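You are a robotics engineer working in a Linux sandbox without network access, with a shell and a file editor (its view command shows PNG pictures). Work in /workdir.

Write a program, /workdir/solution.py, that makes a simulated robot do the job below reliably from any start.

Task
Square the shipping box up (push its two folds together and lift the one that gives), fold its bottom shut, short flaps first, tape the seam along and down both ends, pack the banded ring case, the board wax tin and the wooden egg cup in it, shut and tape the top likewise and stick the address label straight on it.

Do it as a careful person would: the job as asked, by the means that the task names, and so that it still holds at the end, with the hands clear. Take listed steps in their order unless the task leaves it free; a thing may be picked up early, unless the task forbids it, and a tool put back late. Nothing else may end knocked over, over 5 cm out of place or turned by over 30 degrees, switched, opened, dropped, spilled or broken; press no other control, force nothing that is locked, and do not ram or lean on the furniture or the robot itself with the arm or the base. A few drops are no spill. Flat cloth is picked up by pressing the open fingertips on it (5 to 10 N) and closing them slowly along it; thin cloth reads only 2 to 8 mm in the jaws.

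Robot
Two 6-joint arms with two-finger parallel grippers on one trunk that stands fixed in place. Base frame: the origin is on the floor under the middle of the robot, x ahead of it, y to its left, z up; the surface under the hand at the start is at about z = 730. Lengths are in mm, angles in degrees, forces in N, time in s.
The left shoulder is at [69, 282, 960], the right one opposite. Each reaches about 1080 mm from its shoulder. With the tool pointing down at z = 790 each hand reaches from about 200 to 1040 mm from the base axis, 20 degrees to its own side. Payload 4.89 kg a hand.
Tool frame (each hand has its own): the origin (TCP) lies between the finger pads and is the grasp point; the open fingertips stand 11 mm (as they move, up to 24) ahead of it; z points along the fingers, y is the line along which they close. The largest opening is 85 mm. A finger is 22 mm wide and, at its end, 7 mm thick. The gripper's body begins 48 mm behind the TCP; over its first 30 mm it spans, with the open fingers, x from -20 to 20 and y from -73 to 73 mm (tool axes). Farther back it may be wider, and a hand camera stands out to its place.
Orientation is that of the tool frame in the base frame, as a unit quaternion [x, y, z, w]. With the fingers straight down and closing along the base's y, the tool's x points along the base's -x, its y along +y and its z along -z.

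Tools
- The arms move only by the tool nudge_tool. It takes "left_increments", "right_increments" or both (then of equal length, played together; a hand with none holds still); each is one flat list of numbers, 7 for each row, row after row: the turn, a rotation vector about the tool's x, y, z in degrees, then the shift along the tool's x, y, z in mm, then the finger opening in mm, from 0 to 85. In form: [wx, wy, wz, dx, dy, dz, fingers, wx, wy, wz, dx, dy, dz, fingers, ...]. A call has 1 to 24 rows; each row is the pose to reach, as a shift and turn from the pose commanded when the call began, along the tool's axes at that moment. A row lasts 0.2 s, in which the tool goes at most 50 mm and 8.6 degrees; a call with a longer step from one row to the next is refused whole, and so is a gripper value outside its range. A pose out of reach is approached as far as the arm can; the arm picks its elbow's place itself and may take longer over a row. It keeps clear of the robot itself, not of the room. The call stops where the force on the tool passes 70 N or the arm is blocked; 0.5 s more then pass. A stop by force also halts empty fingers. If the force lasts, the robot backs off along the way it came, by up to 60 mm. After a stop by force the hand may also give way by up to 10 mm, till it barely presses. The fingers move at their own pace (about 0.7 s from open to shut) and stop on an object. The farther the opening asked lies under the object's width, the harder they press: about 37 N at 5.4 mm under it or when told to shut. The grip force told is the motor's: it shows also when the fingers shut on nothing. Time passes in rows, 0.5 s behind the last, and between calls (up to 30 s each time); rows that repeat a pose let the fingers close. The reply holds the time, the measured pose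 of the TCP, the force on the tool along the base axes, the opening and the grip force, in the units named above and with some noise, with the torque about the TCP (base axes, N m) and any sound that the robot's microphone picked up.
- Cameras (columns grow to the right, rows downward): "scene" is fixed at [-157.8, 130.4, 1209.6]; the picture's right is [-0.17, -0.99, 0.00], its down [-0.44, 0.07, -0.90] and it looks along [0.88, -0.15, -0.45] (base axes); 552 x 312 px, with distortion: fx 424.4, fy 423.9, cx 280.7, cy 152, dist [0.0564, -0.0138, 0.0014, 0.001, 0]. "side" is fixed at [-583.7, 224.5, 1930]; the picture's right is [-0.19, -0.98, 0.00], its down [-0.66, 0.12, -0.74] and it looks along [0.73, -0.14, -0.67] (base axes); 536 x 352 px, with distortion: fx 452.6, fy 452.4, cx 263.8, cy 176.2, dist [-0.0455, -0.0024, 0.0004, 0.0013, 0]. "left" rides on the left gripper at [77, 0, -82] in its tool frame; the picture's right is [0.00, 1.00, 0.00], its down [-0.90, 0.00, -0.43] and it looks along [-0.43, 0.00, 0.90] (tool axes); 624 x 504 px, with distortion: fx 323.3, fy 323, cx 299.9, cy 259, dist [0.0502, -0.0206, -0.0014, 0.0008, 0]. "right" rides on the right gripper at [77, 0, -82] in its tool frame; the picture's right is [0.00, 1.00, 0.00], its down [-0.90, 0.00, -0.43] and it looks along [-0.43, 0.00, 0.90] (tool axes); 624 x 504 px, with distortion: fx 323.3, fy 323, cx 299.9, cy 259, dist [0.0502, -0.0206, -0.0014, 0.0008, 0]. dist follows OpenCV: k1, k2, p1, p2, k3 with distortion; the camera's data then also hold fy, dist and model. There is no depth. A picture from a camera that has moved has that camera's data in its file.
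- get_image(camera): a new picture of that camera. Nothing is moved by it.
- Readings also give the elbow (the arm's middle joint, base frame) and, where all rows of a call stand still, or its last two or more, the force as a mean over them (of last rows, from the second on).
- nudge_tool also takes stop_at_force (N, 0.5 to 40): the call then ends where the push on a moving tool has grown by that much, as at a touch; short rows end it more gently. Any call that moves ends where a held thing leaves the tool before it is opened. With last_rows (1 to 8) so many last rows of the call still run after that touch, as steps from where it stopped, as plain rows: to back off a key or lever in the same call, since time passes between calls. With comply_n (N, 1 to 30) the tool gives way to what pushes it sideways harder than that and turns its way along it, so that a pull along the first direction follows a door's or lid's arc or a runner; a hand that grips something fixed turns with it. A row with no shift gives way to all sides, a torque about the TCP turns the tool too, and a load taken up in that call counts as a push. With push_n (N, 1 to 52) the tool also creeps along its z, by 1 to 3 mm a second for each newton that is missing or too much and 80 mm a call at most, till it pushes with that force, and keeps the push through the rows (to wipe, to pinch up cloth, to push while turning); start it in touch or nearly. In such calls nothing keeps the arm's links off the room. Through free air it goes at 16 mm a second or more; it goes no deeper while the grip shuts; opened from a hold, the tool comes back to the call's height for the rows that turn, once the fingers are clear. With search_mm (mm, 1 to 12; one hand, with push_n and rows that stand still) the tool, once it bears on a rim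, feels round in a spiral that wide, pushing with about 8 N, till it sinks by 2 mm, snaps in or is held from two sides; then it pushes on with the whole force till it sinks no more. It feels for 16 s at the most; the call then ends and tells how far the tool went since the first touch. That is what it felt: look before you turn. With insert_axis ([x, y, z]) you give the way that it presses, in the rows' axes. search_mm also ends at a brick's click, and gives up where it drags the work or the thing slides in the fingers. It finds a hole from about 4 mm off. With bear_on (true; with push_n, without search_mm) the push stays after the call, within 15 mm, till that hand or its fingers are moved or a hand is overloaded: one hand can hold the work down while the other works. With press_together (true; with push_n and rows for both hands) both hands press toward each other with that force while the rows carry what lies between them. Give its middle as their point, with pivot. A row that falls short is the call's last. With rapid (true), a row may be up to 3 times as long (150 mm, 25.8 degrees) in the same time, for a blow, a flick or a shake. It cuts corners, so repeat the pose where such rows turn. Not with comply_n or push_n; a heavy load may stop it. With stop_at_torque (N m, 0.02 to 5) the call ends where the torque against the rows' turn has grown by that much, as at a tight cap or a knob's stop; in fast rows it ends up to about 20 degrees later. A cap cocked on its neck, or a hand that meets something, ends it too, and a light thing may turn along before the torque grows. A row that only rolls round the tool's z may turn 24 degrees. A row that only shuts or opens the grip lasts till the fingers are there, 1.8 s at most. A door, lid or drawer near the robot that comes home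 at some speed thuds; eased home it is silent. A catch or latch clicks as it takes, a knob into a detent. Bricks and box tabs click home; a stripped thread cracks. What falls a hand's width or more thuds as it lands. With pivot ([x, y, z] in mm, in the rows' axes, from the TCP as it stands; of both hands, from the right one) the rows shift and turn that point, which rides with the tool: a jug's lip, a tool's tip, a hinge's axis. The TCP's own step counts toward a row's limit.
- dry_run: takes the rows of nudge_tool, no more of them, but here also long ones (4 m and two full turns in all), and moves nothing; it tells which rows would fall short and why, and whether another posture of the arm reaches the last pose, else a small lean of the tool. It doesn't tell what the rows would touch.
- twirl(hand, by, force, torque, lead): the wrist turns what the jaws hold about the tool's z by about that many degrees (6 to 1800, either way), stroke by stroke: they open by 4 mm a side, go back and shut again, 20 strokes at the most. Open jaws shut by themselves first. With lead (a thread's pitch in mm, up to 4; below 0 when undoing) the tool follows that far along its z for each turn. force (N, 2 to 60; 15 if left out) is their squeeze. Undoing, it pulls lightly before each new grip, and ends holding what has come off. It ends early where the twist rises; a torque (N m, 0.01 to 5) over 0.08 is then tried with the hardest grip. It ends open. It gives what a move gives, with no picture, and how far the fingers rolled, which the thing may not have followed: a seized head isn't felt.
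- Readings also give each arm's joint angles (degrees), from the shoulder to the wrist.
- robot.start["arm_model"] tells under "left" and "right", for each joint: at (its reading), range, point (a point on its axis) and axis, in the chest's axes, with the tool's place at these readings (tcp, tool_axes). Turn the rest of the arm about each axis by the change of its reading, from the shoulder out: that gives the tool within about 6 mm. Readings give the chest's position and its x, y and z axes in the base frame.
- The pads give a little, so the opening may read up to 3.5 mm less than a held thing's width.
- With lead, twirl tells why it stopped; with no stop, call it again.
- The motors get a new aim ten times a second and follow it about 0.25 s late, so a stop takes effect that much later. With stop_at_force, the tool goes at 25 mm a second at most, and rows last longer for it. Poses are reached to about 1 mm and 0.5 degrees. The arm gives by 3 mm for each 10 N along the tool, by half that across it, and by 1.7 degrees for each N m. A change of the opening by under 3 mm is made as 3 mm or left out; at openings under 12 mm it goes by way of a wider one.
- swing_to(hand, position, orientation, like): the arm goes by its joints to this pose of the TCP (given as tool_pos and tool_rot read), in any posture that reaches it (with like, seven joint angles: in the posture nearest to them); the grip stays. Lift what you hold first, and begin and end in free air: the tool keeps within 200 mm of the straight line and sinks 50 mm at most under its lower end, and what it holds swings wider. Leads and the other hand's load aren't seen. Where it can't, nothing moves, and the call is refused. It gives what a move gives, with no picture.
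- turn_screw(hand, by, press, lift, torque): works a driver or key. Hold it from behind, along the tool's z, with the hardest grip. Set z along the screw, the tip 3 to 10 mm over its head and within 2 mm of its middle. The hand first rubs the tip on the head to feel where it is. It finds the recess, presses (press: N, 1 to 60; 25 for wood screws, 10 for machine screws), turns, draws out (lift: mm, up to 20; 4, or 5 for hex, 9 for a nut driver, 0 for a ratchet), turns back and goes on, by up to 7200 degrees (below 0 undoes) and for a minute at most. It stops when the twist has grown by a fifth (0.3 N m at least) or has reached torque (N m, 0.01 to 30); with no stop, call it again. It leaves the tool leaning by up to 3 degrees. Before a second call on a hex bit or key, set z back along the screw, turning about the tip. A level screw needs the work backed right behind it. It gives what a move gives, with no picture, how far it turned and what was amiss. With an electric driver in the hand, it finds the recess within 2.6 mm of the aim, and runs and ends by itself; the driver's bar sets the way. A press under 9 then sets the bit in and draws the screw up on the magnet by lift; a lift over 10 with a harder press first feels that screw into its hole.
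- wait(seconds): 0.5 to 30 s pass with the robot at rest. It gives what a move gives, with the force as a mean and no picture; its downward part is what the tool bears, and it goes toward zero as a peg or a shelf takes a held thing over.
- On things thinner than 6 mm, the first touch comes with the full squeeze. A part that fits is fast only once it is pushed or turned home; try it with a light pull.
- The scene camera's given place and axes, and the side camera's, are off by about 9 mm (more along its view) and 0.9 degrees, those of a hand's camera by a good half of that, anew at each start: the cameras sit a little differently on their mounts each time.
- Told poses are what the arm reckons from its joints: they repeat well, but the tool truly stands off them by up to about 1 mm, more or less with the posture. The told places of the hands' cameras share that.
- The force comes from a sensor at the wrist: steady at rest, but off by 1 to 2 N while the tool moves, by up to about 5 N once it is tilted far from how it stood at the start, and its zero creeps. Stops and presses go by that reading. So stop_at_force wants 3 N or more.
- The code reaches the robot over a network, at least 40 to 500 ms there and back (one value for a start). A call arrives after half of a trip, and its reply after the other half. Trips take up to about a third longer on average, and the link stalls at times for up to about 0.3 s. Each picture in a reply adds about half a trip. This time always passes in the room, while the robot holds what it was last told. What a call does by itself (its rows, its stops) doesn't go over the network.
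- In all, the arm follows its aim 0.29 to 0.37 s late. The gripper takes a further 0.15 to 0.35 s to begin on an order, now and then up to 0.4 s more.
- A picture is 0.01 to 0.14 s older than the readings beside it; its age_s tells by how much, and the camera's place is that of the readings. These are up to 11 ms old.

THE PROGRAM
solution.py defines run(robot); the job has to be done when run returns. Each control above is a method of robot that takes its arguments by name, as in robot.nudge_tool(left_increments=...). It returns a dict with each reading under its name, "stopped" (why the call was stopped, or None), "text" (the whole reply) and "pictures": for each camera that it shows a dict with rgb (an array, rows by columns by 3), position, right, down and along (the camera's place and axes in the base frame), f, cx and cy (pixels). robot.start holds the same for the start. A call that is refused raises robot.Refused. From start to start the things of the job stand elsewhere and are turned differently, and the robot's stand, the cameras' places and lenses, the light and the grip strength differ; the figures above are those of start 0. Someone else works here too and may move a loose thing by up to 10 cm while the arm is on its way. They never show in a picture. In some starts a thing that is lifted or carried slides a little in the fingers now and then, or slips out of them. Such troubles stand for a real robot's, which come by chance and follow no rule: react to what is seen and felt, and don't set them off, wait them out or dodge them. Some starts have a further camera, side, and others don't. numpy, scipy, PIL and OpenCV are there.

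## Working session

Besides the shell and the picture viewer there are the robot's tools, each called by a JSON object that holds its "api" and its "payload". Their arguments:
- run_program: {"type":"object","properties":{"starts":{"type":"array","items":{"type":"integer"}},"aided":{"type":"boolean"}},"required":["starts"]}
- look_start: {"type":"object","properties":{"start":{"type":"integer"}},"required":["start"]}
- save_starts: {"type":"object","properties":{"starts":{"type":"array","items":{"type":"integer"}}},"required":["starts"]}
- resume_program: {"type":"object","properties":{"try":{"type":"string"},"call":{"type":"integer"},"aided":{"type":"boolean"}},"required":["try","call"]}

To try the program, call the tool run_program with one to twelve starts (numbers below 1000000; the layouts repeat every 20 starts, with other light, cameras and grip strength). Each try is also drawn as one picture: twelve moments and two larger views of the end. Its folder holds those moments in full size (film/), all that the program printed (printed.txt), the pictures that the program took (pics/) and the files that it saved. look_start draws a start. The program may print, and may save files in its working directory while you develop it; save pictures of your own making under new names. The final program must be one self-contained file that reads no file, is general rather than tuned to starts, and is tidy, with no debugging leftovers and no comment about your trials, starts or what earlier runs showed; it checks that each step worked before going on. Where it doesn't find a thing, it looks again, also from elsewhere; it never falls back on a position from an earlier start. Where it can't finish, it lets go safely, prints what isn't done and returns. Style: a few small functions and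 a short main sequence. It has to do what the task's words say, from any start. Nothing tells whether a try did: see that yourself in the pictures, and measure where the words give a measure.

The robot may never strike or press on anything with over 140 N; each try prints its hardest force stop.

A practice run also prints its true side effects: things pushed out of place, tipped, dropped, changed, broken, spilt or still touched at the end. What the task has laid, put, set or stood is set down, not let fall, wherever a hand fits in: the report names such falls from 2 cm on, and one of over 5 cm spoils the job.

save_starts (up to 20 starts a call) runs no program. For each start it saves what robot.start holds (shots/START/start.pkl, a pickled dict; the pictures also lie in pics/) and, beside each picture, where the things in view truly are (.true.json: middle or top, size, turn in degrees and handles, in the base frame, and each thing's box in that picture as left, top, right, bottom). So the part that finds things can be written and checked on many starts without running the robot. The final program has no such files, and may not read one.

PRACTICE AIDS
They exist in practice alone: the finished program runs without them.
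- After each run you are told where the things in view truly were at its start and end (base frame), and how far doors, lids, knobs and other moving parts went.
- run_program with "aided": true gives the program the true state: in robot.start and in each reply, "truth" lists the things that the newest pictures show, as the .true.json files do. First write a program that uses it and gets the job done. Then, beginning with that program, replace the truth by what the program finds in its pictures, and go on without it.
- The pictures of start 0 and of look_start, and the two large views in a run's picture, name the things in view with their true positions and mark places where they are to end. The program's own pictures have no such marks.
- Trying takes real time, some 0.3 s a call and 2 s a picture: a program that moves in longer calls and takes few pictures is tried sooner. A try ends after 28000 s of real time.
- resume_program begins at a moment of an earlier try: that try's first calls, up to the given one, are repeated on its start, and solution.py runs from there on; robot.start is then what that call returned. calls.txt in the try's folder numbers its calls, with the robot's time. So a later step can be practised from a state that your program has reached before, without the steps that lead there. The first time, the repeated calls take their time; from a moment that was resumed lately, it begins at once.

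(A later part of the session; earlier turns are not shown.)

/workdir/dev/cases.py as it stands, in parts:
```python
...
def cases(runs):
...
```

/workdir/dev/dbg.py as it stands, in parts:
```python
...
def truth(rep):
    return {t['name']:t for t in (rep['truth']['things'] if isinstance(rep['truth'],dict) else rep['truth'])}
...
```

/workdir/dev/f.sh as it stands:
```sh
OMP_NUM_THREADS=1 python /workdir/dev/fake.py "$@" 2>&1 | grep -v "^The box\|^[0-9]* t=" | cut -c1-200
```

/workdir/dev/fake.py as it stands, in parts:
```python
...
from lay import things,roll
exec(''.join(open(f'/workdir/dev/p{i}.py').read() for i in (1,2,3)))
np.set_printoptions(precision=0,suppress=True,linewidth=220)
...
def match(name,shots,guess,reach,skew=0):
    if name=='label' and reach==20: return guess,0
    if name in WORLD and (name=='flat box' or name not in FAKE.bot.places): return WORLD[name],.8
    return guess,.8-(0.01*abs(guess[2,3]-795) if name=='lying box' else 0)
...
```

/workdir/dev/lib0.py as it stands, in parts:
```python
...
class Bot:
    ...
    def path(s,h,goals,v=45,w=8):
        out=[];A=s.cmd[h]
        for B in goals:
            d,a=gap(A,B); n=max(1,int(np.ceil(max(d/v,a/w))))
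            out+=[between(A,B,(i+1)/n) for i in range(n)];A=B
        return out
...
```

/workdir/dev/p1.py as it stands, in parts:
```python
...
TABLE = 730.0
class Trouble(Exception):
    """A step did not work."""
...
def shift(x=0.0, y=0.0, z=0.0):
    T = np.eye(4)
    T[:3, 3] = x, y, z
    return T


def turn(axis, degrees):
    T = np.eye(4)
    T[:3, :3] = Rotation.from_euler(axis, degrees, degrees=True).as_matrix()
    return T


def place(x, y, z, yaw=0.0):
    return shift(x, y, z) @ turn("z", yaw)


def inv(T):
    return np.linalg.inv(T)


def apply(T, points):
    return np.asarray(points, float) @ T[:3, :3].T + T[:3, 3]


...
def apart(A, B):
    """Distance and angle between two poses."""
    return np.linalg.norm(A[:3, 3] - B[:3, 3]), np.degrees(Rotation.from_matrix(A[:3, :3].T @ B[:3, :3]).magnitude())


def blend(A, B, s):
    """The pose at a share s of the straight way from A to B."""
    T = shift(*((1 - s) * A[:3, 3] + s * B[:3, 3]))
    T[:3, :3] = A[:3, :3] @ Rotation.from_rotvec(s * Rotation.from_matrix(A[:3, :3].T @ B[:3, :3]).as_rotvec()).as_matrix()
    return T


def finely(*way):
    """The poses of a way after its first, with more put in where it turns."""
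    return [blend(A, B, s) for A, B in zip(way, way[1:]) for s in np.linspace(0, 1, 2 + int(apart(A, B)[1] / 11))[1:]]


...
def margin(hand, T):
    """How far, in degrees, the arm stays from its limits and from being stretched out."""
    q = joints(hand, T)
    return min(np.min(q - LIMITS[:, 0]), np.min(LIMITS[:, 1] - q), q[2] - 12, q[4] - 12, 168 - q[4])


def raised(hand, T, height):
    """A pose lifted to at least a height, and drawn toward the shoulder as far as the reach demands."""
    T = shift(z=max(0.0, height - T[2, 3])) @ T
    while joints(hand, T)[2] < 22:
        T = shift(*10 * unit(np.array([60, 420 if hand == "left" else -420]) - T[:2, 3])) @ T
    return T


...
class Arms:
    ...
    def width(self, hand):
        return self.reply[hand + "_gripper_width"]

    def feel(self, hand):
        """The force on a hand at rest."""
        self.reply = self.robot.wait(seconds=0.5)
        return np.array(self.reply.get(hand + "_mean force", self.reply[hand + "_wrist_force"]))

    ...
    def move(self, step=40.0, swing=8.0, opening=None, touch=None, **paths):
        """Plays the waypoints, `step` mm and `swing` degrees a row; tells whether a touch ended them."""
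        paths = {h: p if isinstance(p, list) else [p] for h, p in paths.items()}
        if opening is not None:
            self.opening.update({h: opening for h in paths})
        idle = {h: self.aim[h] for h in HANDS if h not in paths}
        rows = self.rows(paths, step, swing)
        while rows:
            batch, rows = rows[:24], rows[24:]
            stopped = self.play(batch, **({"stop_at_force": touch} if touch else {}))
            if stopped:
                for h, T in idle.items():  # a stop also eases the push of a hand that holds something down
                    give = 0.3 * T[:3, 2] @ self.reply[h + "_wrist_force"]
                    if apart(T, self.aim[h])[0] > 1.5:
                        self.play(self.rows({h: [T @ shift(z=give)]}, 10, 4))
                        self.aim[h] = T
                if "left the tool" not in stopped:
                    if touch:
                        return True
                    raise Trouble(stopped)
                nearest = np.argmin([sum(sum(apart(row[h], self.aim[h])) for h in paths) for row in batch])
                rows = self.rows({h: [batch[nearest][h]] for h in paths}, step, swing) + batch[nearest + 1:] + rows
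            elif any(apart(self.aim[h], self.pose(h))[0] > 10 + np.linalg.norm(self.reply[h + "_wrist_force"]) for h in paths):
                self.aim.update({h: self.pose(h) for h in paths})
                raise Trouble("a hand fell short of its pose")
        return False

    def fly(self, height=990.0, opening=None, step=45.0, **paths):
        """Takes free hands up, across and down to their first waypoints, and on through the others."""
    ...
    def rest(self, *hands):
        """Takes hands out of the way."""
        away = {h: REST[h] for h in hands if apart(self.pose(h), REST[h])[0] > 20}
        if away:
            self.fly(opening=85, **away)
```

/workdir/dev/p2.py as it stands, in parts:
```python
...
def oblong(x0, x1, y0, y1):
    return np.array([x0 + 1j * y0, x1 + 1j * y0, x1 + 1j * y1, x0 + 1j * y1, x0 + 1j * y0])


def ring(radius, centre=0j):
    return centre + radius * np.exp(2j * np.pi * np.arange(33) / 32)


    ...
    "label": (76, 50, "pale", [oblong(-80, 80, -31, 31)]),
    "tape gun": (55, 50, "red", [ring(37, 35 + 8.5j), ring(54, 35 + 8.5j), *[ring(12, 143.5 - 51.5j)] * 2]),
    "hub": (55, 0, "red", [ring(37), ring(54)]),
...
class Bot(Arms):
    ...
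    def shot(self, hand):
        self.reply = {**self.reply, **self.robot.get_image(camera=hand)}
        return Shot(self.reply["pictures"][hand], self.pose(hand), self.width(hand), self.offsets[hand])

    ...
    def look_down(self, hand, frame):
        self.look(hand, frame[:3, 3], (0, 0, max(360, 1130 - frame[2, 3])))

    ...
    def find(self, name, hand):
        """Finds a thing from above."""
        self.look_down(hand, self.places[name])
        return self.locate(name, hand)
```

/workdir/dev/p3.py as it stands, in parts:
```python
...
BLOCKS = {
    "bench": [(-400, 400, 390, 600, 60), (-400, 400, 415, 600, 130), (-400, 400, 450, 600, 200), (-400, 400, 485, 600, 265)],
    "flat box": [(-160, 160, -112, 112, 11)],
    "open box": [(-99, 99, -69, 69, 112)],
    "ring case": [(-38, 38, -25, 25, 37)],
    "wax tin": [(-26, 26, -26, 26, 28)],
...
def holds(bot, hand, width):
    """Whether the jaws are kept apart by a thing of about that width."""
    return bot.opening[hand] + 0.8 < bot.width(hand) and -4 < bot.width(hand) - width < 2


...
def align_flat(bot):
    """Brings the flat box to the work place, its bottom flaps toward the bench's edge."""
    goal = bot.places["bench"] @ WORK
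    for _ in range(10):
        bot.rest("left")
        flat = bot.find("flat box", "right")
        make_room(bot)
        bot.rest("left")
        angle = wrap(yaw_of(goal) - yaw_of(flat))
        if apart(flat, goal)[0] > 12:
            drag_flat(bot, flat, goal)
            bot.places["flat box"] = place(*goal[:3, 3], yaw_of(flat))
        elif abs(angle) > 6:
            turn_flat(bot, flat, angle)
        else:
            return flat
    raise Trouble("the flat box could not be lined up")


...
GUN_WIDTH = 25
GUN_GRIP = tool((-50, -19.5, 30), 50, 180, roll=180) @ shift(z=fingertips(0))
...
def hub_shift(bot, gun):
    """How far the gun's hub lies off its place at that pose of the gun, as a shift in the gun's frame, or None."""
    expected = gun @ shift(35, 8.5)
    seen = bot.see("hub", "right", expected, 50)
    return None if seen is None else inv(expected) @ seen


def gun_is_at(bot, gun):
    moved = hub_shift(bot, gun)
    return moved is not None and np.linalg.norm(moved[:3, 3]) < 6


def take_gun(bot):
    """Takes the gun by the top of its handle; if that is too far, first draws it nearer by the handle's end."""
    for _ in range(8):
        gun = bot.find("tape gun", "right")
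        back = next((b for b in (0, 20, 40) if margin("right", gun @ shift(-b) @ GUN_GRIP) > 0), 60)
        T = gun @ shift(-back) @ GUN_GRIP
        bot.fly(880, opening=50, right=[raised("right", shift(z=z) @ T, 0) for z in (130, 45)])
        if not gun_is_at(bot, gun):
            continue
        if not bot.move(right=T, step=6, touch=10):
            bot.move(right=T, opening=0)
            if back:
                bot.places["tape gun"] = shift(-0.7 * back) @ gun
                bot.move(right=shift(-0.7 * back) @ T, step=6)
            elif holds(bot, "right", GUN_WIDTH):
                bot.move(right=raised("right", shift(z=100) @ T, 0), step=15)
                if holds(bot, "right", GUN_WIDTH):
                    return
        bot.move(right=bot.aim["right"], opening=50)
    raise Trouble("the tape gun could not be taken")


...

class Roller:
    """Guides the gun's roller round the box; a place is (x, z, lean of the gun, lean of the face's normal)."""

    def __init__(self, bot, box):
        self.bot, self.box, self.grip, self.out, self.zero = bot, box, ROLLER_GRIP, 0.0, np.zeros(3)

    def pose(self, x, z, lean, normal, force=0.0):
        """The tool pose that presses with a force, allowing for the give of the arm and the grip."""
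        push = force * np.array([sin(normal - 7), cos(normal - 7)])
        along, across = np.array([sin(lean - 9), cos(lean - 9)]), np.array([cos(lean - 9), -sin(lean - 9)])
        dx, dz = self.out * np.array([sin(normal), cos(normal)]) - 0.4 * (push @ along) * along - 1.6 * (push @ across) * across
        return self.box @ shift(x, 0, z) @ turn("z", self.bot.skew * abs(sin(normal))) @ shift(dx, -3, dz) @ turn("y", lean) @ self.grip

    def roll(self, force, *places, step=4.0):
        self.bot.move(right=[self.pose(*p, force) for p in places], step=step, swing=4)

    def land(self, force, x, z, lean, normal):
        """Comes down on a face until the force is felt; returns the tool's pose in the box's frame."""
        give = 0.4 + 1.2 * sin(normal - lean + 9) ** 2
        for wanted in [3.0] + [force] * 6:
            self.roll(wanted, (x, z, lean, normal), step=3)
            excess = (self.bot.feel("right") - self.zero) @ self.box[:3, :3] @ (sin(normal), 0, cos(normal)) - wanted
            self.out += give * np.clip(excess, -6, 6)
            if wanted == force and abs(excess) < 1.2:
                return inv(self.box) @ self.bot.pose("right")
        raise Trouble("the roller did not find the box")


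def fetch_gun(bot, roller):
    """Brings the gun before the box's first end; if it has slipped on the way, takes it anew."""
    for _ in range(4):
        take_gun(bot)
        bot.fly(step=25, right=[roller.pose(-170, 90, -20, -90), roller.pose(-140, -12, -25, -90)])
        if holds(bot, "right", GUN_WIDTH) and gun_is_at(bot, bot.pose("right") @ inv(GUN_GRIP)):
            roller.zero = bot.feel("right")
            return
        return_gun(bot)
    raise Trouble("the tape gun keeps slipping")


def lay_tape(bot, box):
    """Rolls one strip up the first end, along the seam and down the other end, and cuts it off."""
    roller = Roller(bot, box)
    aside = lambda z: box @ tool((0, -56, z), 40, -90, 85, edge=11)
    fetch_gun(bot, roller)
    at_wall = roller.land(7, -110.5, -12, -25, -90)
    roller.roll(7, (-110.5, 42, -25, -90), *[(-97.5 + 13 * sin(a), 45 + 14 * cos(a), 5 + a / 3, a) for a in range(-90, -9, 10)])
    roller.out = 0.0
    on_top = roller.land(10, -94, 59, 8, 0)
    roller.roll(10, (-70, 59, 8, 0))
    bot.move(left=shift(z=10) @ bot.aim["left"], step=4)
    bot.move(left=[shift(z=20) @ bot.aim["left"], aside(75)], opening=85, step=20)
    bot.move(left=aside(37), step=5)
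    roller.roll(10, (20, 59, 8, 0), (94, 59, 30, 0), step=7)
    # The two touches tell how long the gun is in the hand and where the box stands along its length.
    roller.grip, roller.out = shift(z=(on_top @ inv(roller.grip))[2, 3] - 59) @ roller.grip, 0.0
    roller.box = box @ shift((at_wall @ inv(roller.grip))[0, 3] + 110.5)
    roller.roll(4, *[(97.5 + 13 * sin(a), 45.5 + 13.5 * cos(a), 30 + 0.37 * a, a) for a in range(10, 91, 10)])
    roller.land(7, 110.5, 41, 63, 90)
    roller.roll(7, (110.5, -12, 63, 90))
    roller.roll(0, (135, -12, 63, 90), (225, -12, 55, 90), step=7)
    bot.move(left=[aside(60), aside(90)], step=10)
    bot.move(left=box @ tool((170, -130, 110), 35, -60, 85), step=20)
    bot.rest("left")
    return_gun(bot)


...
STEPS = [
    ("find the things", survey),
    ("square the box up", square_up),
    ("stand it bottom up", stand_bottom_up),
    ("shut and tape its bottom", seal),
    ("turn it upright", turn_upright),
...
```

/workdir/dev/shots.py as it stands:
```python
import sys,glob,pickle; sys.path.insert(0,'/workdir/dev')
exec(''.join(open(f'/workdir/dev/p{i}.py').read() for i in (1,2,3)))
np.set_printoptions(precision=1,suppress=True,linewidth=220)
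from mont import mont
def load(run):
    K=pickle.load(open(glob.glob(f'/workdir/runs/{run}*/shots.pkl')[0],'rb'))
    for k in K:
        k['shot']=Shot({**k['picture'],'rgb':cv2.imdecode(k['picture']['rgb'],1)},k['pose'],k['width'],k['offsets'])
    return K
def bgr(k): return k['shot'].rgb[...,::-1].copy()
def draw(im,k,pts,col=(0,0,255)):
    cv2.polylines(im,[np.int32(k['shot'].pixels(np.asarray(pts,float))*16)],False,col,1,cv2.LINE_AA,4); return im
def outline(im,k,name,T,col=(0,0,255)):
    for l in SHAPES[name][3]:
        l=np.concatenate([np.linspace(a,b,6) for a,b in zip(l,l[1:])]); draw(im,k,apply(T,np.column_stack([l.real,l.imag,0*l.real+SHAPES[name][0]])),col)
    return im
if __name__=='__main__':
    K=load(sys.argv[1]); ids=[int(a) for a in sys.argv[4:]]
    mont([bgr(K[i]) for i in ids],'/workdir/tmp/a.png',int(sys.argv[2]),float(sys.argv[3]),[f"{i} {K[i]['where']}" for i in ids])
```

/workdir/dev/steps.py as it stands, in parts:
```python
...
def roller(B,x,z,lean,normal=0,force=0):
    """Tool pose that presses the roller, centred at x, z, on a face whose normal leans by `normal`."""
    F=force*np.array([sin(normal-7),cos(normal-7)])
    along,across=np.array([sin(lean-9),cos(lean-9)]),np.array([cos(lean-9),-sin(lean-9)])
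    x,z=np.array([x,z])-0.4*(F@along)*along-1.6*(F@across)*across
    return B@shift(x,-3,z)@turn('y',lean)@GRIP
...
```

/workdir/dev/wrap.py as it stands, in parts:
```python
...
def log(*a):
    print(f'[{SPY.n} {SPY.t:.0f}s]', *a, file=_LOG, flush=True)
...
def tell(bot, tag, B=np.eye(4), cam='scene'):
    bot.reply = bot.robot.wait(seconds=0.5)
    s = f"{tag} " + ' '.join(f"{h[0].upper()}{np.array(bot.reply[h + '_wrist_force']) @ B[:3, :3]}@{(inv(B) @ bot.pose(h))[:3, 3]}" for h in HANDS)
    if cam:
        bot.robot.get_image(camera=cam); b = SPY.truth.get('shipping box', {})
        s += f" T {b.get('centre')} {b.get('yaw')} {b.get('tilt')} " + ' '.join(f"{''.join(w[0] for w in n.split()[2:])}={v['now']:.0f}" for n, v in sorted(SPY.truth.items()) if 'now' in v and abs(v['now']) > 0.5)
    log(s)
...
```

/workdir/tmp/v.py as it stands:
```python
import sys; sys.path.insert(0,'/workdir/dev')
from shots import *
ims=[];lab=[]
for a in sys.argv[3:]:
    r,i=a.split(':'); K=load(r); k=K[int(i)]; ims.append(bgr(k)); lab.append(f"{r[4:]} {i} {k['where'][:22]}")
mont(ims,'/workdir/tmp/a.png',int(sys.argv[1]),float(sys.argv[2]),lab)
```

```bash
cd /workdir && cat > tmp/h1.py <<'E'
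import sys; sys.path.insert(0,'/workdir/dev')
from cases import *
C=[c for c in cases(['049','050','052','053']) if c['name']=='hub']
P=GUN_GRIP[:3,3]
for c in C:
    k=c['k']; w=k['width']
    if w>40: continue
    G=k['pose']@inv(GUN_GRIP); g=k['truth'].get('red tape gun')
    res=[]
    for a in range(-24,25,4):
        E=G@shift(*P)@turn('y',a)@shift(*-P)@shift(35,8.5)
        T,s=match('hub',c['shots'],E,55); res.append((s,a,(inv(E)@T)[:2,3],T@shift(-35,-8.5)))
    s,a,off,T=max(res,key=lambda r:r[0])
    print(c['run'],c['pic'],k['where'][:12],f"w{w:.0f} old {c['old']:.2f} best {s:.2f} a={a} off={off}",'est centre',apply(inv(G)@T,(0,-2.5,29.5)),'true',apply(inv(G),g['centre']),'tilt',g['tilt'],'est',round(np.degrees(np.arccos(T[2,2]))))
E
python tmp/h1.py
```

```text
052_start0 19 see:439<gun_ w24 old 0.70 best 0.70 a=0 off=[9. 1.] est centre [ 9.  -1.5 29.5] true [ 6.7 -0.6 31.1] tilt 90 est 90
052_start0 22 see:439<gun_ w23 old 0.78 best 0.78 a=0 off=[ 3. -1.] est centre [ 3.  -3.5 29.5] true [ 1.1 -1.5 30.2] tilt 89 est 90
052_start0 39 see:439<gun_ w23 old 0.56 best 0.56 a=0 off=[37. -6.] est centre [37.  -8.5 29.5] true [39.2 -5.4 27.2] tilt 87 est 90
052_start0 42 see:439<gun_ w22 old 0.80 best 0.80 a=0 off=[ 1. -2.] est centre [ 1.  -4.5 29.5] true [ 0.9 -2.3 27.9] tilt 89 est 90
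052_start18 19 see:439<gun_ w22 old 0.81 best 0.81 a=0 off=[ 1. -1.] est centre [ 1.  -3.5 29.5] true [ 0.4 -1.8 28.6] tilt 89 est 90
052_start18 24 see:439<gun_ w23 old 0.80 best 0.80 a=0 off=[ 2. -1.] est centre [ 2.  -3.5 29.5] true [ 1.9 -2.1 29.4] tilt 89 est 90
052_start18 29 see:439<gun_ w22 old 0.79 best 0.79 a=0 off=[ 1. -1.] est centre [ 1.  -3.5 29.5] true [ 0.9 -2.1 28.7] tilt 89 est 90
053_start1 18 see:442<hub_ w22 old 0.80 best 0.80 a=0 off=[-3. -1.] est centre [-3.  -3.5 29.5] true [-2.2 -1.9 28.5] tilt 89 est 90
053_start1 19 see:442<hub_ w22 old 0.32 best 0.52 a=-16 off=[-6. -3.] est centre [-7.6 -5.5 41.6] true [-6.6 -1.9 39.3] tilt 21 est 16
053_start1 36 see:442<hub_ w22 old 0.76 best 0.76 a=0 off=[-1. -2.] est centre [-1.  -4.5 29.5] true [ 1.4 -1.7 27.5] tilt 89 est 90
053_start1 37 see:442<hub_ w22 old 0.30 best 0.45 a=-20 off=[-4. -2.] est centre [-6.6 -4.5 45.3] true [-6.2 -1.7 42.1] tilt 25 est 20
053_start11 19 see:442<hub_ w23 old 0.77 best 0.77 a=0 off=[2. 0.] est centre [ 2.  -2.5 29.5] true [-1.5 -1.9 30. ] tilt 88 est 90
053_start11 20 see:442<hub_ w22 old 0.26 best 0.42 a=-24 off=[-3. -1.] est centre [-6.9 -3.5 48.7] true [-9.1 -2.7 46.1] tilt 28 est 24
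053_start11 37 see:442<hub_ w22 old 0.82 best 0.82 a=0 off=[ 1. -1.] est centre [ 1.  -3.5 29.5] true [-0.6 -1.9 28.8] tilt 89 est 90
053_start11 38 see:442<hub_ w22 old 0.26 best 0.42 a=-24 off=[-4. -2.] est centre [-7.8 -4.5 48.3] true [-9.3 -2.5 42.8] tilt 27 est 24
053_start16 16 see:442<hub_ w23 old 0.56 best 0.56 a=0 off=[3. 1.] est centre [ 3.  -1.5 29.5] true [-0.1 -2.1 30.1] tilt 88 est 90
053_start16 17 see:442<hub_ w22 old 0.30 best 0.54 a=-12 off=[ 0. -2.] est centre [-1.  -4.5 39.9] true [-2.  -1.  38.3] tilt 14 est 12
053_start16 34 see:442<hub_ w23 old 0.76 best 0.76 a=0 off=[ 0. -1.] est centre [ 0.  -3.5 29.5] true [-1.6 -2.3 28.6] tilt 89 est 90
053_start16 35 see:442<hub_ w22 old 0.29 best 0.49 a=-16 off=[-3. -3.] est centre [-4.7 -5.5 42.5] true [-5.2 -1.  38.2] tilt 18 est 16
053_start18 21 see:442<hub_ w22 old 0.81 best 0.81 a=0 off=[ 3. -1.] est centre [ 3.  -3.5 29.5] true [ 1.3 -2.  29.1] tilt 89 est 90
053_start18 22 see:442<hub_ w22 old 0.50 best 0.63 a=-4 off=[ 4. -0.] est centre [ 3.9 -2.5 33.3] true [ 0.8 -2.5 33.6] tilt 6 est 4
053_start18 39 see:442<hub_ w24 old 0.50 best 0.50 a=0 off=[41. -7.] est centre [41.  -9.5 29.5] true [43.  -6.9 29.1] tilt 86 est 90
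053_start18 40 see:442<hub_ w22 old 0.28 best 0.54 a=8 off=[43. -1.] est centre [42.  -3.5 16.6] true [43.  -2.4 15.9] tilt 5 est 9
053_start18 45 see:442<hub_ w23 old 0.81 best 0.81 a=0 off=[4. 0.] est centre [ 4.  -2.5 29.5] true [ 1.9 -1.7 28.8] tilt 89 est 90
053_start18 46 see:442<hub_ w22 old 0.31 best 0.55 a=-16 off=[ 1. -1.] est centre [-0.8 -3.5 43.6] true [-1.4 -2.2 40.2] tilt 17 est 16
053_start2 18 see:442<hub_ w23 old 0.81 best 0.81 a=0 off=[1. 1.] est centre [ 1.  -1.5 29.5] true [ 0.  -1.6 28.5] tilt 89 est 90
053_start2 19 see:442<hub_ w22 old 0.48 best 0.51 a=-4 off=[ 0. -1.] est centre [-0.1 -3.5 33. ] true [ 0.2 -1.6 30.5] tilt 3 est 4
053_start2 36 see:442<hub_ w22 old 0.82 best 0.82 a=0 off=[-1.  0.] est centre [-1.  -2.5 29.5] true [-1.2 -2.  28. ] tilt 89 est 90
053_start2 37 see:442<hub_ w22 old 0.77 best 0.77 a=0 off=[ 1. -2.] est centre [ 1.  -4.5 29.5] true [-1.7 -1.9 28.3] tilt 1 est 0
```

```bash
cd /workdir && grep -n "" runs/053_start11/log.txt | awk '/===== 3/,/===== 4/' | cut -c1-170 | sed -n 14,70p; grep -n "^2[0-3][0-9]\|^19[0-9]" runs/053_start11/calls.txt | cut -c1-150 | head -5
```

```text
85:[161 363s] < gun_is_at True
86:[164 370s]   TRUE red tape gun [944.0, -281.0, 760.0] -> [944.0, -280.0, 859.0] 54.0 tilt 2
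87:[165 372s]   TRUE red tape gun [944.0, -280.0, 859.0] -> [944.0, -281.0, 990.0] 54.0 tilt 2
88:[166 378s]   TRUE red tape gun [944.0, -281.0, 990.0] -> [803.0, -292.0, 1027.0] 151.0 tilt 88
89:[167 380s]   TRUE red tape gun [803.0, -292.0, 1027.0] -> [789.0, -284.0, 939.0] 150.0 tilt 88
90:[167 380s] > gun_is_at
91:[168 380s]   pic 19 T [543.0, -209.0, 841.0] -30.0 90 bbf=90 bw=93 fbf=90 ftf=1 lbf=90 ltf=1 lw=87 rbf=90 rw=87
92:[168 380s] match hub 0.77 [ 799.9 -255.4  899.6] 146.8 off [2. 0.] 0.0
93:[168 380s] < gun_is_at True
94:[169 381s]   feel right [ 0.2  0.2 -4.3] fetch_gun:991
95:[170 384s]   TRUE red tape gun [789.0, -284.0, 939.0] -> [761.0, -267.0, 941.0] 150.0 tilt 88
96:[171 386s]   feel right [ 2.1 -1.1 -4.7] land:978
97:[173 388s]   feel right [ 5.7 -3.5 -5.4] land:978
98:[174 394s]   TRUE red tape gun [759.0, -266.0, 944.0] -> [740.0, -251.0, 1020.0] 153.0 tilt 89
99:[175 398s]   TRUE red tape gun [740.0, -251.0, 1020.0] -> [704.0, -227.0, 1043.0] -62.0 tilt 89
100:[176 400s]   TRUE red tape gun [704.0, -227.0, 1043.0] -> [686.0, -217.0, 1048.0] -42.0 tilt 88
101:[177 402s]   feel right [-1.1 -0.3 -4.5] land:978
102:[179 404s]   feel right [-0.7  0.3  5.7] land:978
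103:[180 406s]   TRUE red tape gun [685.0, -216.0, 1048.0] -> [665.0, -203.0, 1048.0] -41.0 tilt 89
104:[181 408s] lay_tape:1007<seal:1052 STOP stopped in row 3 (left hand): the held thing left the tool; the comman [1.8 3.2] 
105:[186 422s]   TRUE red tape gun [664.0, -203.0, 1048.0] -> [531.0, -124.0, 1051.0] -34.0 tilt 89
106:[187 425s]   TRUE red tape gun [531.0, -124.0, 1051.0] -> [472.0, -88.0, 1047.0] -33.0 tilt 89
107:[188 431s]   TRUE red tape gun [472.0, -88.0, 1047.0] -> [419.0, -52.0, 1017.0] -35.0 tilt 89
108:[189 434s]   TRUE red tape gun [419.0, -52.0, 1017.0] -> [399.0, -38.0, 994.0] -35.0 tilt 89
109:[191 437s]   feel right [-2.6  1.9 -3.3] land:978
110:[193 439s]   feel right [-5.8  3.7 -2.9] land:978
111:[194 443s]   TRUE red tape gun [401.0, -39.0, 990.0] -> [401.0, -40.0, 937.0] -35.0 tilt 89
112:[195 447s]   TRUE red tape gun [401.0, -40.0, 937.0] -> [314.0, 13.0, 948.0] -35.0 tilt 89
113:[199 457s] > return_gun
114:[200 458s]   TRUE red tape gun [314.0, 13.0, 948.0] -> [314.0, 13.0, 976.0] -35.0 tilt 89
115:[201 464s]   TRUE red tape gun [314.0, 13.0, 976.0] -> [654.0, 26.0, 950.0] 134.0 tilt 50
116:[201 464s]   TRUE address label [545.0, 87.0, 805.0] -> [552.0, 93.0, 810.0] -51.0 tilt 0
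117:[202 469s]   TRUE red tape gun [654.0, 26.0, 950.0] -> [937.0, -289.0, 917.0] 54.0 tilt 28
118:[203 470s]   TRUE red tape gun [937.0, -289.0, 917.0] -> [937.0, -289.0, 894.0] 54.0 tilt 28
119:[204 470s]   pic 20 T [544.0, -207.0, 841.0] -30.0 90 bbf=90 btf=2 bw=93 fbf=90 lbf=90 ltf=1 lw=87 rbf=90 rw=87
120:[204 470s] match hub 0.26 [ 952.8 -234.8  847.9] 53.8 off [9. 8.] 0.0
121:[205 472s]   TRUE red tape gun [937.0, -289.0, 894.0] -> [937.0, -289.0, 825.0] 54.0 tilt 28
122:[206 476s]   TRUE red tape gun [937.0, -289.0, 825.0] -> [942.0, -282.0, 763.0] 54.0 tilt 6
123:[208 480s] > taped
124:[211 484s]   pic 21 T [544.0, -207.0, 841.0] -30.0 90 bbf=90 btf=2 bw=93 fbf=90 lbf=90 ltf=1 lw=87 rbf=90 rw=87
125:[214 489s]   pic 22 T [544.0, -207.0, 841.0] -30.0 90 bbf=90 btf=2 bw=93 fbf=90 lbf=90 ltf=1 lw=87 rbf=90 rw=87
126:[216 494s] < taped True
127:[219 498s]   pic 23 T [544.0, -207.0, 841.0] -30.0 90 bbf=90 btf=2 bw=93 fbf=90 lbf=90 ltf=1 lw=87 rbf=90 rw=87
128:[219 498s] match shut box 0.69 [ 580.9 -150.2  841.5] -30.6 off [-2.3  2.7] 0.5
129:[219 498s] ===== 4 turn it upright
190:190 435.5 s nudge_tool
191:191 436.7 s wait
192:192 438.0 s nudge_tool
193:193 439.2 s wait
194:194 442.9 s nudge_tool
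```

```bash
cd /workdir && python - <<'E'
import re
def sub(f,a,b):
    s=open(f).read(); assert s.count(a)==1,(s.count(a),a); open(f,'w').write(s.replace(a,b))
p1,p2,p3=(f'dev/p{i}.py' for i in (1,2,3))
sub(p2,'''"tape gun": (55, 50, "red", [ring(37, 35 + 8.5j), ring(54, 35 + 8.5j), *[ring(12, 143.5 - 51.5j)] * 2]),''',
'''"tape gun": (50, 180, "red", [ring(37, 35 + 8.5j), ring(54, 35 + 8.5j), *[oblong(-153, -21, -30, -9)] * 2]),''')
sub(p1,'''    def feel(self, hand):''','''    def grips(self, hand):
        """Whether something keeps the jaws apart."""
        return self.width(hand) > self.opening[hand] + 0.8

    def feel(self, hand):''')
sub(p1,'''tells whether a touch ended them."""
        paths = {h: p if isinstance(p, list) else [p] for h, p in paths.items()}
''','''tells whether a touch or a slip ended them."""
        paths = {h: p if isinstance(p, list) else [p] for h, p in paths.items()}
        laden = [h for h in paths if self.grips(h)]
''')
sub(p1,'''                    raise Trouble(stopped)
                nearest''','''                    raise Trouble(stopped)
                for h in laden:
                    self.feel(h)
                    if not self.grips(h):
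                        return True
                nearest''')
sub(p3,'''return bot.opening[hand] + 0.8 < bot.width(hand) and -4''','''return bot.grips(hand) and -4''')
s=open(p3).read()
a=s.index('def take_gun(bot):'); b=s.index('class Roller:')
s=s[:a]+'''def take_gun(bot):
    """Takes the gun by the top of its handle; if that is too far, first draws it nearer by the handle's end."""
    for _ in range(8):
        gun = bot.find("tape gun", "right")
        back = next((b for b in (0, 20, 40) if margin("right", gun @ shift(-b) @ GUN_GRIP) > 0), 60)
        T = gun @ shift(-back) @ GUN_GRIP
        bot.fly(880, opening=50, right=[raised("right", shift(z=z) @ T, 0) for z in (130, 45)])
        if not gun_is_at(bot, gun):
            continue
        if not bot.move(right=T, step=6, touch=10):
            bot.move(right=T, opening=0)
            if back:
                bot.places["tape gun"] = shift(-0.7 * back) @ gun
                bot.move(right=shift(-0.7 * back) @ T, step=6)
            elif holds(bot, "right", GUN_WIDTH):
                return
        bot.move(right=bot.aim["right"], opening=50)
    raise Trouble("the tape gun could not be taken")


'''+s[b:]
a=s.index('def fetch_gun(bot, roller):'); b=s.index('def lay_tape(bot, box):')
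s=s[:a]+'''def gun_way(bot, box):
    """Poses of the gun from its place to upright before the box's first end, all just clear of the goods."""
    corners = [p for x0, x1, y0, y1, top in BLOCKS["tape gun"] for p in product((x0, x1), (y0, y1), (0, top))]
    gun, spot = bot.places["tape gun"], box @ place(-320, 20, 0, -90)
    way = finely(gun, spot, spot @ turn("x", -90) @ turn("z", 35), Roller(bot, box).pose(-170, 0, -25, -90) @ inv(GUN_GRIP))
    return [shift(z=TABLE + 48 - apply(G, corners)[:, 2].min()) @ G for G in [gun] + way]


def return_gun(bot, box, *first):
    """Lays the gun back where it was taken, however it has slid in the jaws."""
    home = bot.places["tape gun"]
    slid = hub_shift(bot, bot.pose("right") @ inv(GUN_GRIP))
    grip = GUN_GRIP if slid is None else inv(slid) @ GUN_GRIP
    way = [T @ inv(GUN_GRIP) for T in first] + gun_way(bot, box)[::-1]
    if holds(bot, "right", GUN_WIDTH) and not bot.move(right=[G @ grip for G in way], step=25):
        bot.move(right=home @ grip, step=4, touch=8)
    bot.move(right=bot.aim["right"], opening=50)
    bot.move(right=raised("right", shift(z=80) @ bot.aim["right"], 0), step=20)


def fetch_gun(bot, roller):
    """Brings the gun before the box's first end; if it has slipped on the way, takes it anew."""
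    for _ in range(4):
        take_gun(bot)
        bot.move(right=[G @ GUN_GRIP for G in gun_way(bot, roller.box)] + [roller.pose(-145, -12, -25, -90)], step=20)
        if holds(bot, "right", GUN_WIDTH) and gun_is_at(bot, bot.pose("right") @ inv(GUN_GRIP)):
            roller.zero = bot.feel("right")
            return
        return_gun(bot, roller.box)
    raise Trouble("the tape gun keeps slipping")


'''+s[b:]
s=s.replace('''    bot.rest("left")
    return_gun(bot)
''','''    bot.rest("left")
    return_gun(bot, box, *(Roller(bot, box).pose(x, 110, lean, 0) for x, lean in ((225, 40), (-170, -20))))
''')
open(p3,'w').write(s)
E
cat > tmp/x1.py <<'E'
def exp(bot):
    box = bot.places['open box'] @ turn('z', 180)
    bot.rest('left')
    take_gun(bot)
    way = gun_way(bot, box); log('way', len(way), [round(np.degrees(np.arccos(G[2, 2]))) for G in way])
    k = DROP[round(bot.places['bench'][0, 3]) % 1000 // 1 and KEY(bot)]
    bot.move(right=[G @ GUN_GRIP for G in way[:k + 1]], step=20)
    tell(bot, 'before'); log(SPY.truth['red tape gun'])
    bot.move(right=bot.aim['right'], opening=50)
    bot.move(right=shift(z=120) @ bot.aim['right'])
    bot.look_down('right', blend(way[0], way[-1], 0.5))
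    bot.shot('right'); log(SPY.truth['red tape gun'])
E
OMP_NUM_THREADS=1 timeout 550 sh dev/f.sh
```

```text
mapstar/square_up/overfold                        tabl        n=20 worst -8 @7  [0, 1, 2, 3, 4, 5, 6, 7]
fetch_gun/take_gun/take_gun                       ring caser  n=1 worst 5 @1  [1]
seal/lay_tape/return_gun                          ring caser  n=1 worst 5 @1  [1]
park/park/pick                                    tape gunr   n=1 worst 0 @2  [2]
turn_upright/tip_over/carry                       trunkl      n=1 worst 19 @15  [15]
turn_flat/turn_flat/m                             ikl         n=1 worst -3 @16 [  24.   81.    9.   90.   90. -111.] [16]
```

```bash
cd /workdir && cat > tmp/x1.py <<'E'
def exp(bot):
    box = bot.places['open box'] @ turn('z', 180)
    bot.rest('left')
    take_gun(bot)
    way = gun_way(bot, box); log('way', len(way), [round(np.degrees(np.arccos(G[2, 2]))) for G in way])
    poses = [G @ GUN_GRIP for G in way] + [Roller(bot, box).pose(-145, -12, -25, -90)]
    bot.move(right=poses, step=20)
    log(gun_is_at(bot, bot.pose("right") @ inv(GUN_GRIP)))
    return_gun(bot, box); take_gun(bot)
    k = int(DROP * len(way))
    bot.move(right=poses[:k + 1], step=20)
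    tell(bot, 'before'); log(SPY.truth['red tape gun'])
    bot.move(right=bot.aim['right'], opening=40)
    bot.move(right=shift(z=120) @ bot.aim['right'])
    bot.look_down('right', blend(way[0], way[-1], 0.5))
    bot.shot('right'); log(SPY.truth['red tape gun'])
DROP = 0.99
STEPS[:] = [('x', exp)] * 4
E
python dev/build.py from 053_start2 3 last 3 extra tmp/x1.py
```

```text
resume 053_start2 131
```

{"api": "resume_program", "payload": {"try": "053_start2", "call": 131, "aided": true}}

```text
start 2: the program ran to its end; ended at 420 s after 37 calls; force stops 0; side effects: none; picture: runs/055_start2/film.png
truly, at the start (base frame, mm): shipping box middle [680.0, -149.0, 732.0], turned -81.0 degrees; banded ring case middle [888.0, -304.0, 748.0], turned 36.0 degrees; shipping box inside top [641.0, -156.0, 798.0], turned -81.0 degrees; board wax tin middle [641.0, 27.0, 744.0], turned -130.0 degrees; wooden egg cup middle [471.0, -64.0, 750.0], turned -77.0 degrees; address label middle [670.0, 166.0, 805.0], turned -51.0 degrees; wrapping paper roll middle [760.0, 293.0, 855.0], turned -45.0 degrees; shipping box right bottom flap middle [633.0, -319.0, 734.0], turned to -0.0 degrees (shut 90.0, open 0.0); shipping box back bottom flap middle [624.0, -290.0, 740.0], turned to 0.0 degrees (shut 90.0, open 0.0); label feeder middle [672.0, 168.0, 767.0], turned -51.0 degrees; shipping box right wall middle [707.0, -307.0, 734.0], turned to 2.0 degrees (shut 90.0, open 0.0); shipping box back wall middle [702.0, -277.0, 740.0], turned to 178.0 degrees (shut 90.0, open 0.0); shipping box right top flap middle [780.0, -295.0, 734.0], turned to -0.0 degrees (shut 90.0, open 0.0); shipping box back top flap middle [779.0, -264.0, 740.0],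 turned to 0.0 degrees (shut 90.0, open 0.0); shipping box front bottom flap middle [603.0, -162.0, 732.0], turned to 0.0 degrees (shut 90.0, open 0.0); shipping box left bottom flap middle [602.0, -132.0, 738.0], turned to 0.0 degrees (shut 90.0, open 0.0)
truly, at the end (base frame, mm): shipping box middle [524.0, -206.0, 841.0], turned -33.0 degrees; banded ring case middle [482.0, 57.0, 748.0], turned 30.0 degrees; shipping box inside top [560.0, -150.0, 881.0], turned -33.0 degrees; board wax tin middle [641.0, 27.0, 744.0], turned -130.0 degrees; wooden egg cup middle [471.0, -64.0, 750.0], turned -77.0 degrees; address label middle [670.0, 166.0, 805.0], turned -51.0 degrees; shipping box front bottom flap middle [524.0, -206.0, 920.0], turned to -0.0 degrees (shut 90.0, open 0.0); shipping box right bottom flap middle [644.0, -204.0, 916.0], turned to -0.0 degrees (shut 90.0, open 0.0); shipping box left bottom flap middle [481.0, -99.0, 916.0], turned to 0.1 degrees (shut 90.0, open 0.0); shipping box right wall middle [644.0, -204.0, 841.0], turned to 87.8 degrees (shut 90.0, open 0.0); shipping box front top flap middle [524.0, -206.0, 763.0], turned to 0.5 degrees (shut 90.0, open 0.0); shipping box back bottom flap middle [600.0, -96.0, 920.0], turned to 0.1 degrees (shut 90.0, open 0.0); shipping box left wall middle [481.0, -99.0, 841.0], turned to 87.8 degrees (shut 90.0, open 0.0); wrapping paper roll middle [760.0, 293.0, 855.0], turned -45.0 degrees; shipping box right top flap middle [643.0, -203.0, 767.0], turned to 1.4 degrees (shut 90.0, open 0.0); shipping box back wall middle [600.0, -96.0, 841.0], turned to 92.2 degrees (shut 90.0, open 0.0)
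truly, parts that move: shipping box right bottom flap turns from 90 (shut) to 0 (open) degrees: -0 at the start, -0 to -0 on the way, -0 at the end; shipping box back bottom flap turns from 90 (shut) to 0 (open) degrees: 0 at the start, 0 to 0.1 on the way, 0.1 at the end; shipping box right wall turns from 90 (shut) to 0 (open) degrees: 2 at the start, 2 to 135 on the way, 87.8 at the end; shipping box back wall turns from 90 (shut) to 0 (open) degrees: 178 at the start, 45 to 178 on the way, 92.2 at the end; shipping box right top flap turns from 90 (shut) to 0 (open) degrees: -0 at the start, -0.1 to 1.4 on the way, 1.4 at the end; shipping box back top flap turns from 90 (shut) to 0 (open) degrees: 0 at the start, 0 to 0.6 on the way, 0.6 at the end; shipping box front bottom flap turns from 90 (shut) to 0 (open) degrees: 0 at the start, 0 to 0 on the way, -0 at the end; shipping box left bottom flap turns from 90 (shut) to 0 (open) degrees: 0 at the start, 0 to 0.1 on the way, 0.1 at the end
The box is packed, taped and labelled.
calls 168, 419 s
```

```bash
cd /workdir && cut -c1-260 runs/055_start2/log.txt; python tmp/v.py 3 0.8 055_start2:2 055_start2:3 055_start2:-1
```

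```text
[131 0s] ===== 3 x
[131 0s] > take_gun
[134 325s]   pic 0 T [575.0, -242.0, 841.0] -33.0 90 btf=1 bw=90 lw=90 rw=90
[134 325s] match tape gun 0.75 [ 979. -313.  730.] 54.7 off [ 2.1 -1.9] 1.8
[137 338s] > gun_is_at
[138 338s]   pic 1 T [575.0, -242.0, 841.0] -33.0 90 btf=1 bw=90 lw=90 rw=90
[138 338s] match hub 0.78 [ 991.9 -281.7  730. ] 54.7 off [-2. -1.] -0.0
[138 338s] < gun_is_at True
[140 344s] way 20 [0, 0, 10, 20, 30, 40, 50, 60, 70, 80, 90, 92, 94, 95, 96, 96, 95, 94, 92, 90]
[141 350s]   TRUE red tape gun [979.0, -316.0, 760.0] -> [849.0, -362.0, 876.0] 64.0 tilt 70
[142 356s]   TRUE red tape gun [849.0, -362.0, 876.0] -> [820.0, -326.0, 939.0] 147.0 tilt 89
[142 356s] > gun_is_at
[143 356s]   pic 2 T [575.0, -242.0, 841.0] -33.0 90 btf=1 bw=90 lw=90 rw=90
[143 356s] match hub 0.83 [ 833.2 -299.3  902. ] 143.7 off [-2.  0.] -0.0
[143 356s] < gun_is_at True
[143 356s] True
[143 356s] > return_gun
[144 356s]   pic 3 T [575.0, -242.0, 841.0] -33.0 90 btf=1 bw=90 lw=90 rw=90
[144 356s] match hub 0.83 [ 831.4 -298.   901.9] 143.7 off [-1. -2.] -0.0
[145 363s]   TRUE red tape gun [820.0, -326.0, 939.0] -> [848.0, -362.0, 873.0] 64.0 tilt 70
[146 368s]   TRUE red tape gun [848.0, -362.0, 873.0] -> [978.0, -314.0, 806.0] 55.0 tilt 1
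[147 371s]   TRUE red tape gun [978.0, -314.0, 806.0] -> [978.0, -314.0, 760.0] 55.0 tilt 1
[149 376s] > take_gun
[152 380s]   pic 4 T [575.0, -242.0, 841.0] -33.0 90 btf=1 bw=90 lw=90 rw=90
[152 380s] match tape gun 0.74 [ 978.5 -310.1  730. ] 54.0 off [2.1 2.1] -0.7
[154 386s] > gun_is_at
[155 386s]   pic 5 T [575.0, -242.0, 841.0] -33.0 90 btf=1 bw=90 lw=90 rw=90
[155 386s] match hub 0.78 [ 991.  -278.4  730. ] 54.0 off [-2.  0.] -0.0
[155 386s] < gun_is_at True
[158 398s]   TRUE red tape gun [978.0, -313.0, 760.0] -> [848.0, -362.0, 875.0] 64.0 tilt 69
[159 403s]   TRUE red tape gun [848.0, -362.0, 875.0] -> [841.0, -340.0, 915.0] 147.0 tilt 89
[161 404s] before L[-0.1  0.1  0.2]@[ 430.8  428.8 1061.9] R[ 0.9 -0.6 -6.4]@[ 844.5 -343.2  965.7] T [575.0, -242.0, 841.0] -33.0 90 btf=1 bw=90 lw=90 rw=90
[161 404s] {'name': 'red tape gun', 'centre': [841.0, -340.0, 915.0], 'size': [307.0, 125.0, 58.0], 'yaw': 147.0, 'tilt': 89, 'foot_top_z': [749.0, 1081.0], 'handles': [[861.0, -352.0, 1007.0]]}
[162 406s]   TRUE red tape gun [841.0, -340.0, 915.0] -> [767.0, -278.0, 817.0] 146.0 tilt 90
[166 413s]   pic 6 T [524.0, -206.0, 841.0] -33.0 90 btf=1 bw=92 lw=90 rtf=1 rw=88
[166 413s] {'name': 'red tape gun', 'centre': [767.0, -278.0, 817.0], 'size': [307.0, 125.0, 58.0], 'yaw': 146.0, 'tilt': 90, 'foot_top_z': [661.0, 973.0], 'handles': [[808.0, -306.0, 898.0]]}
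```

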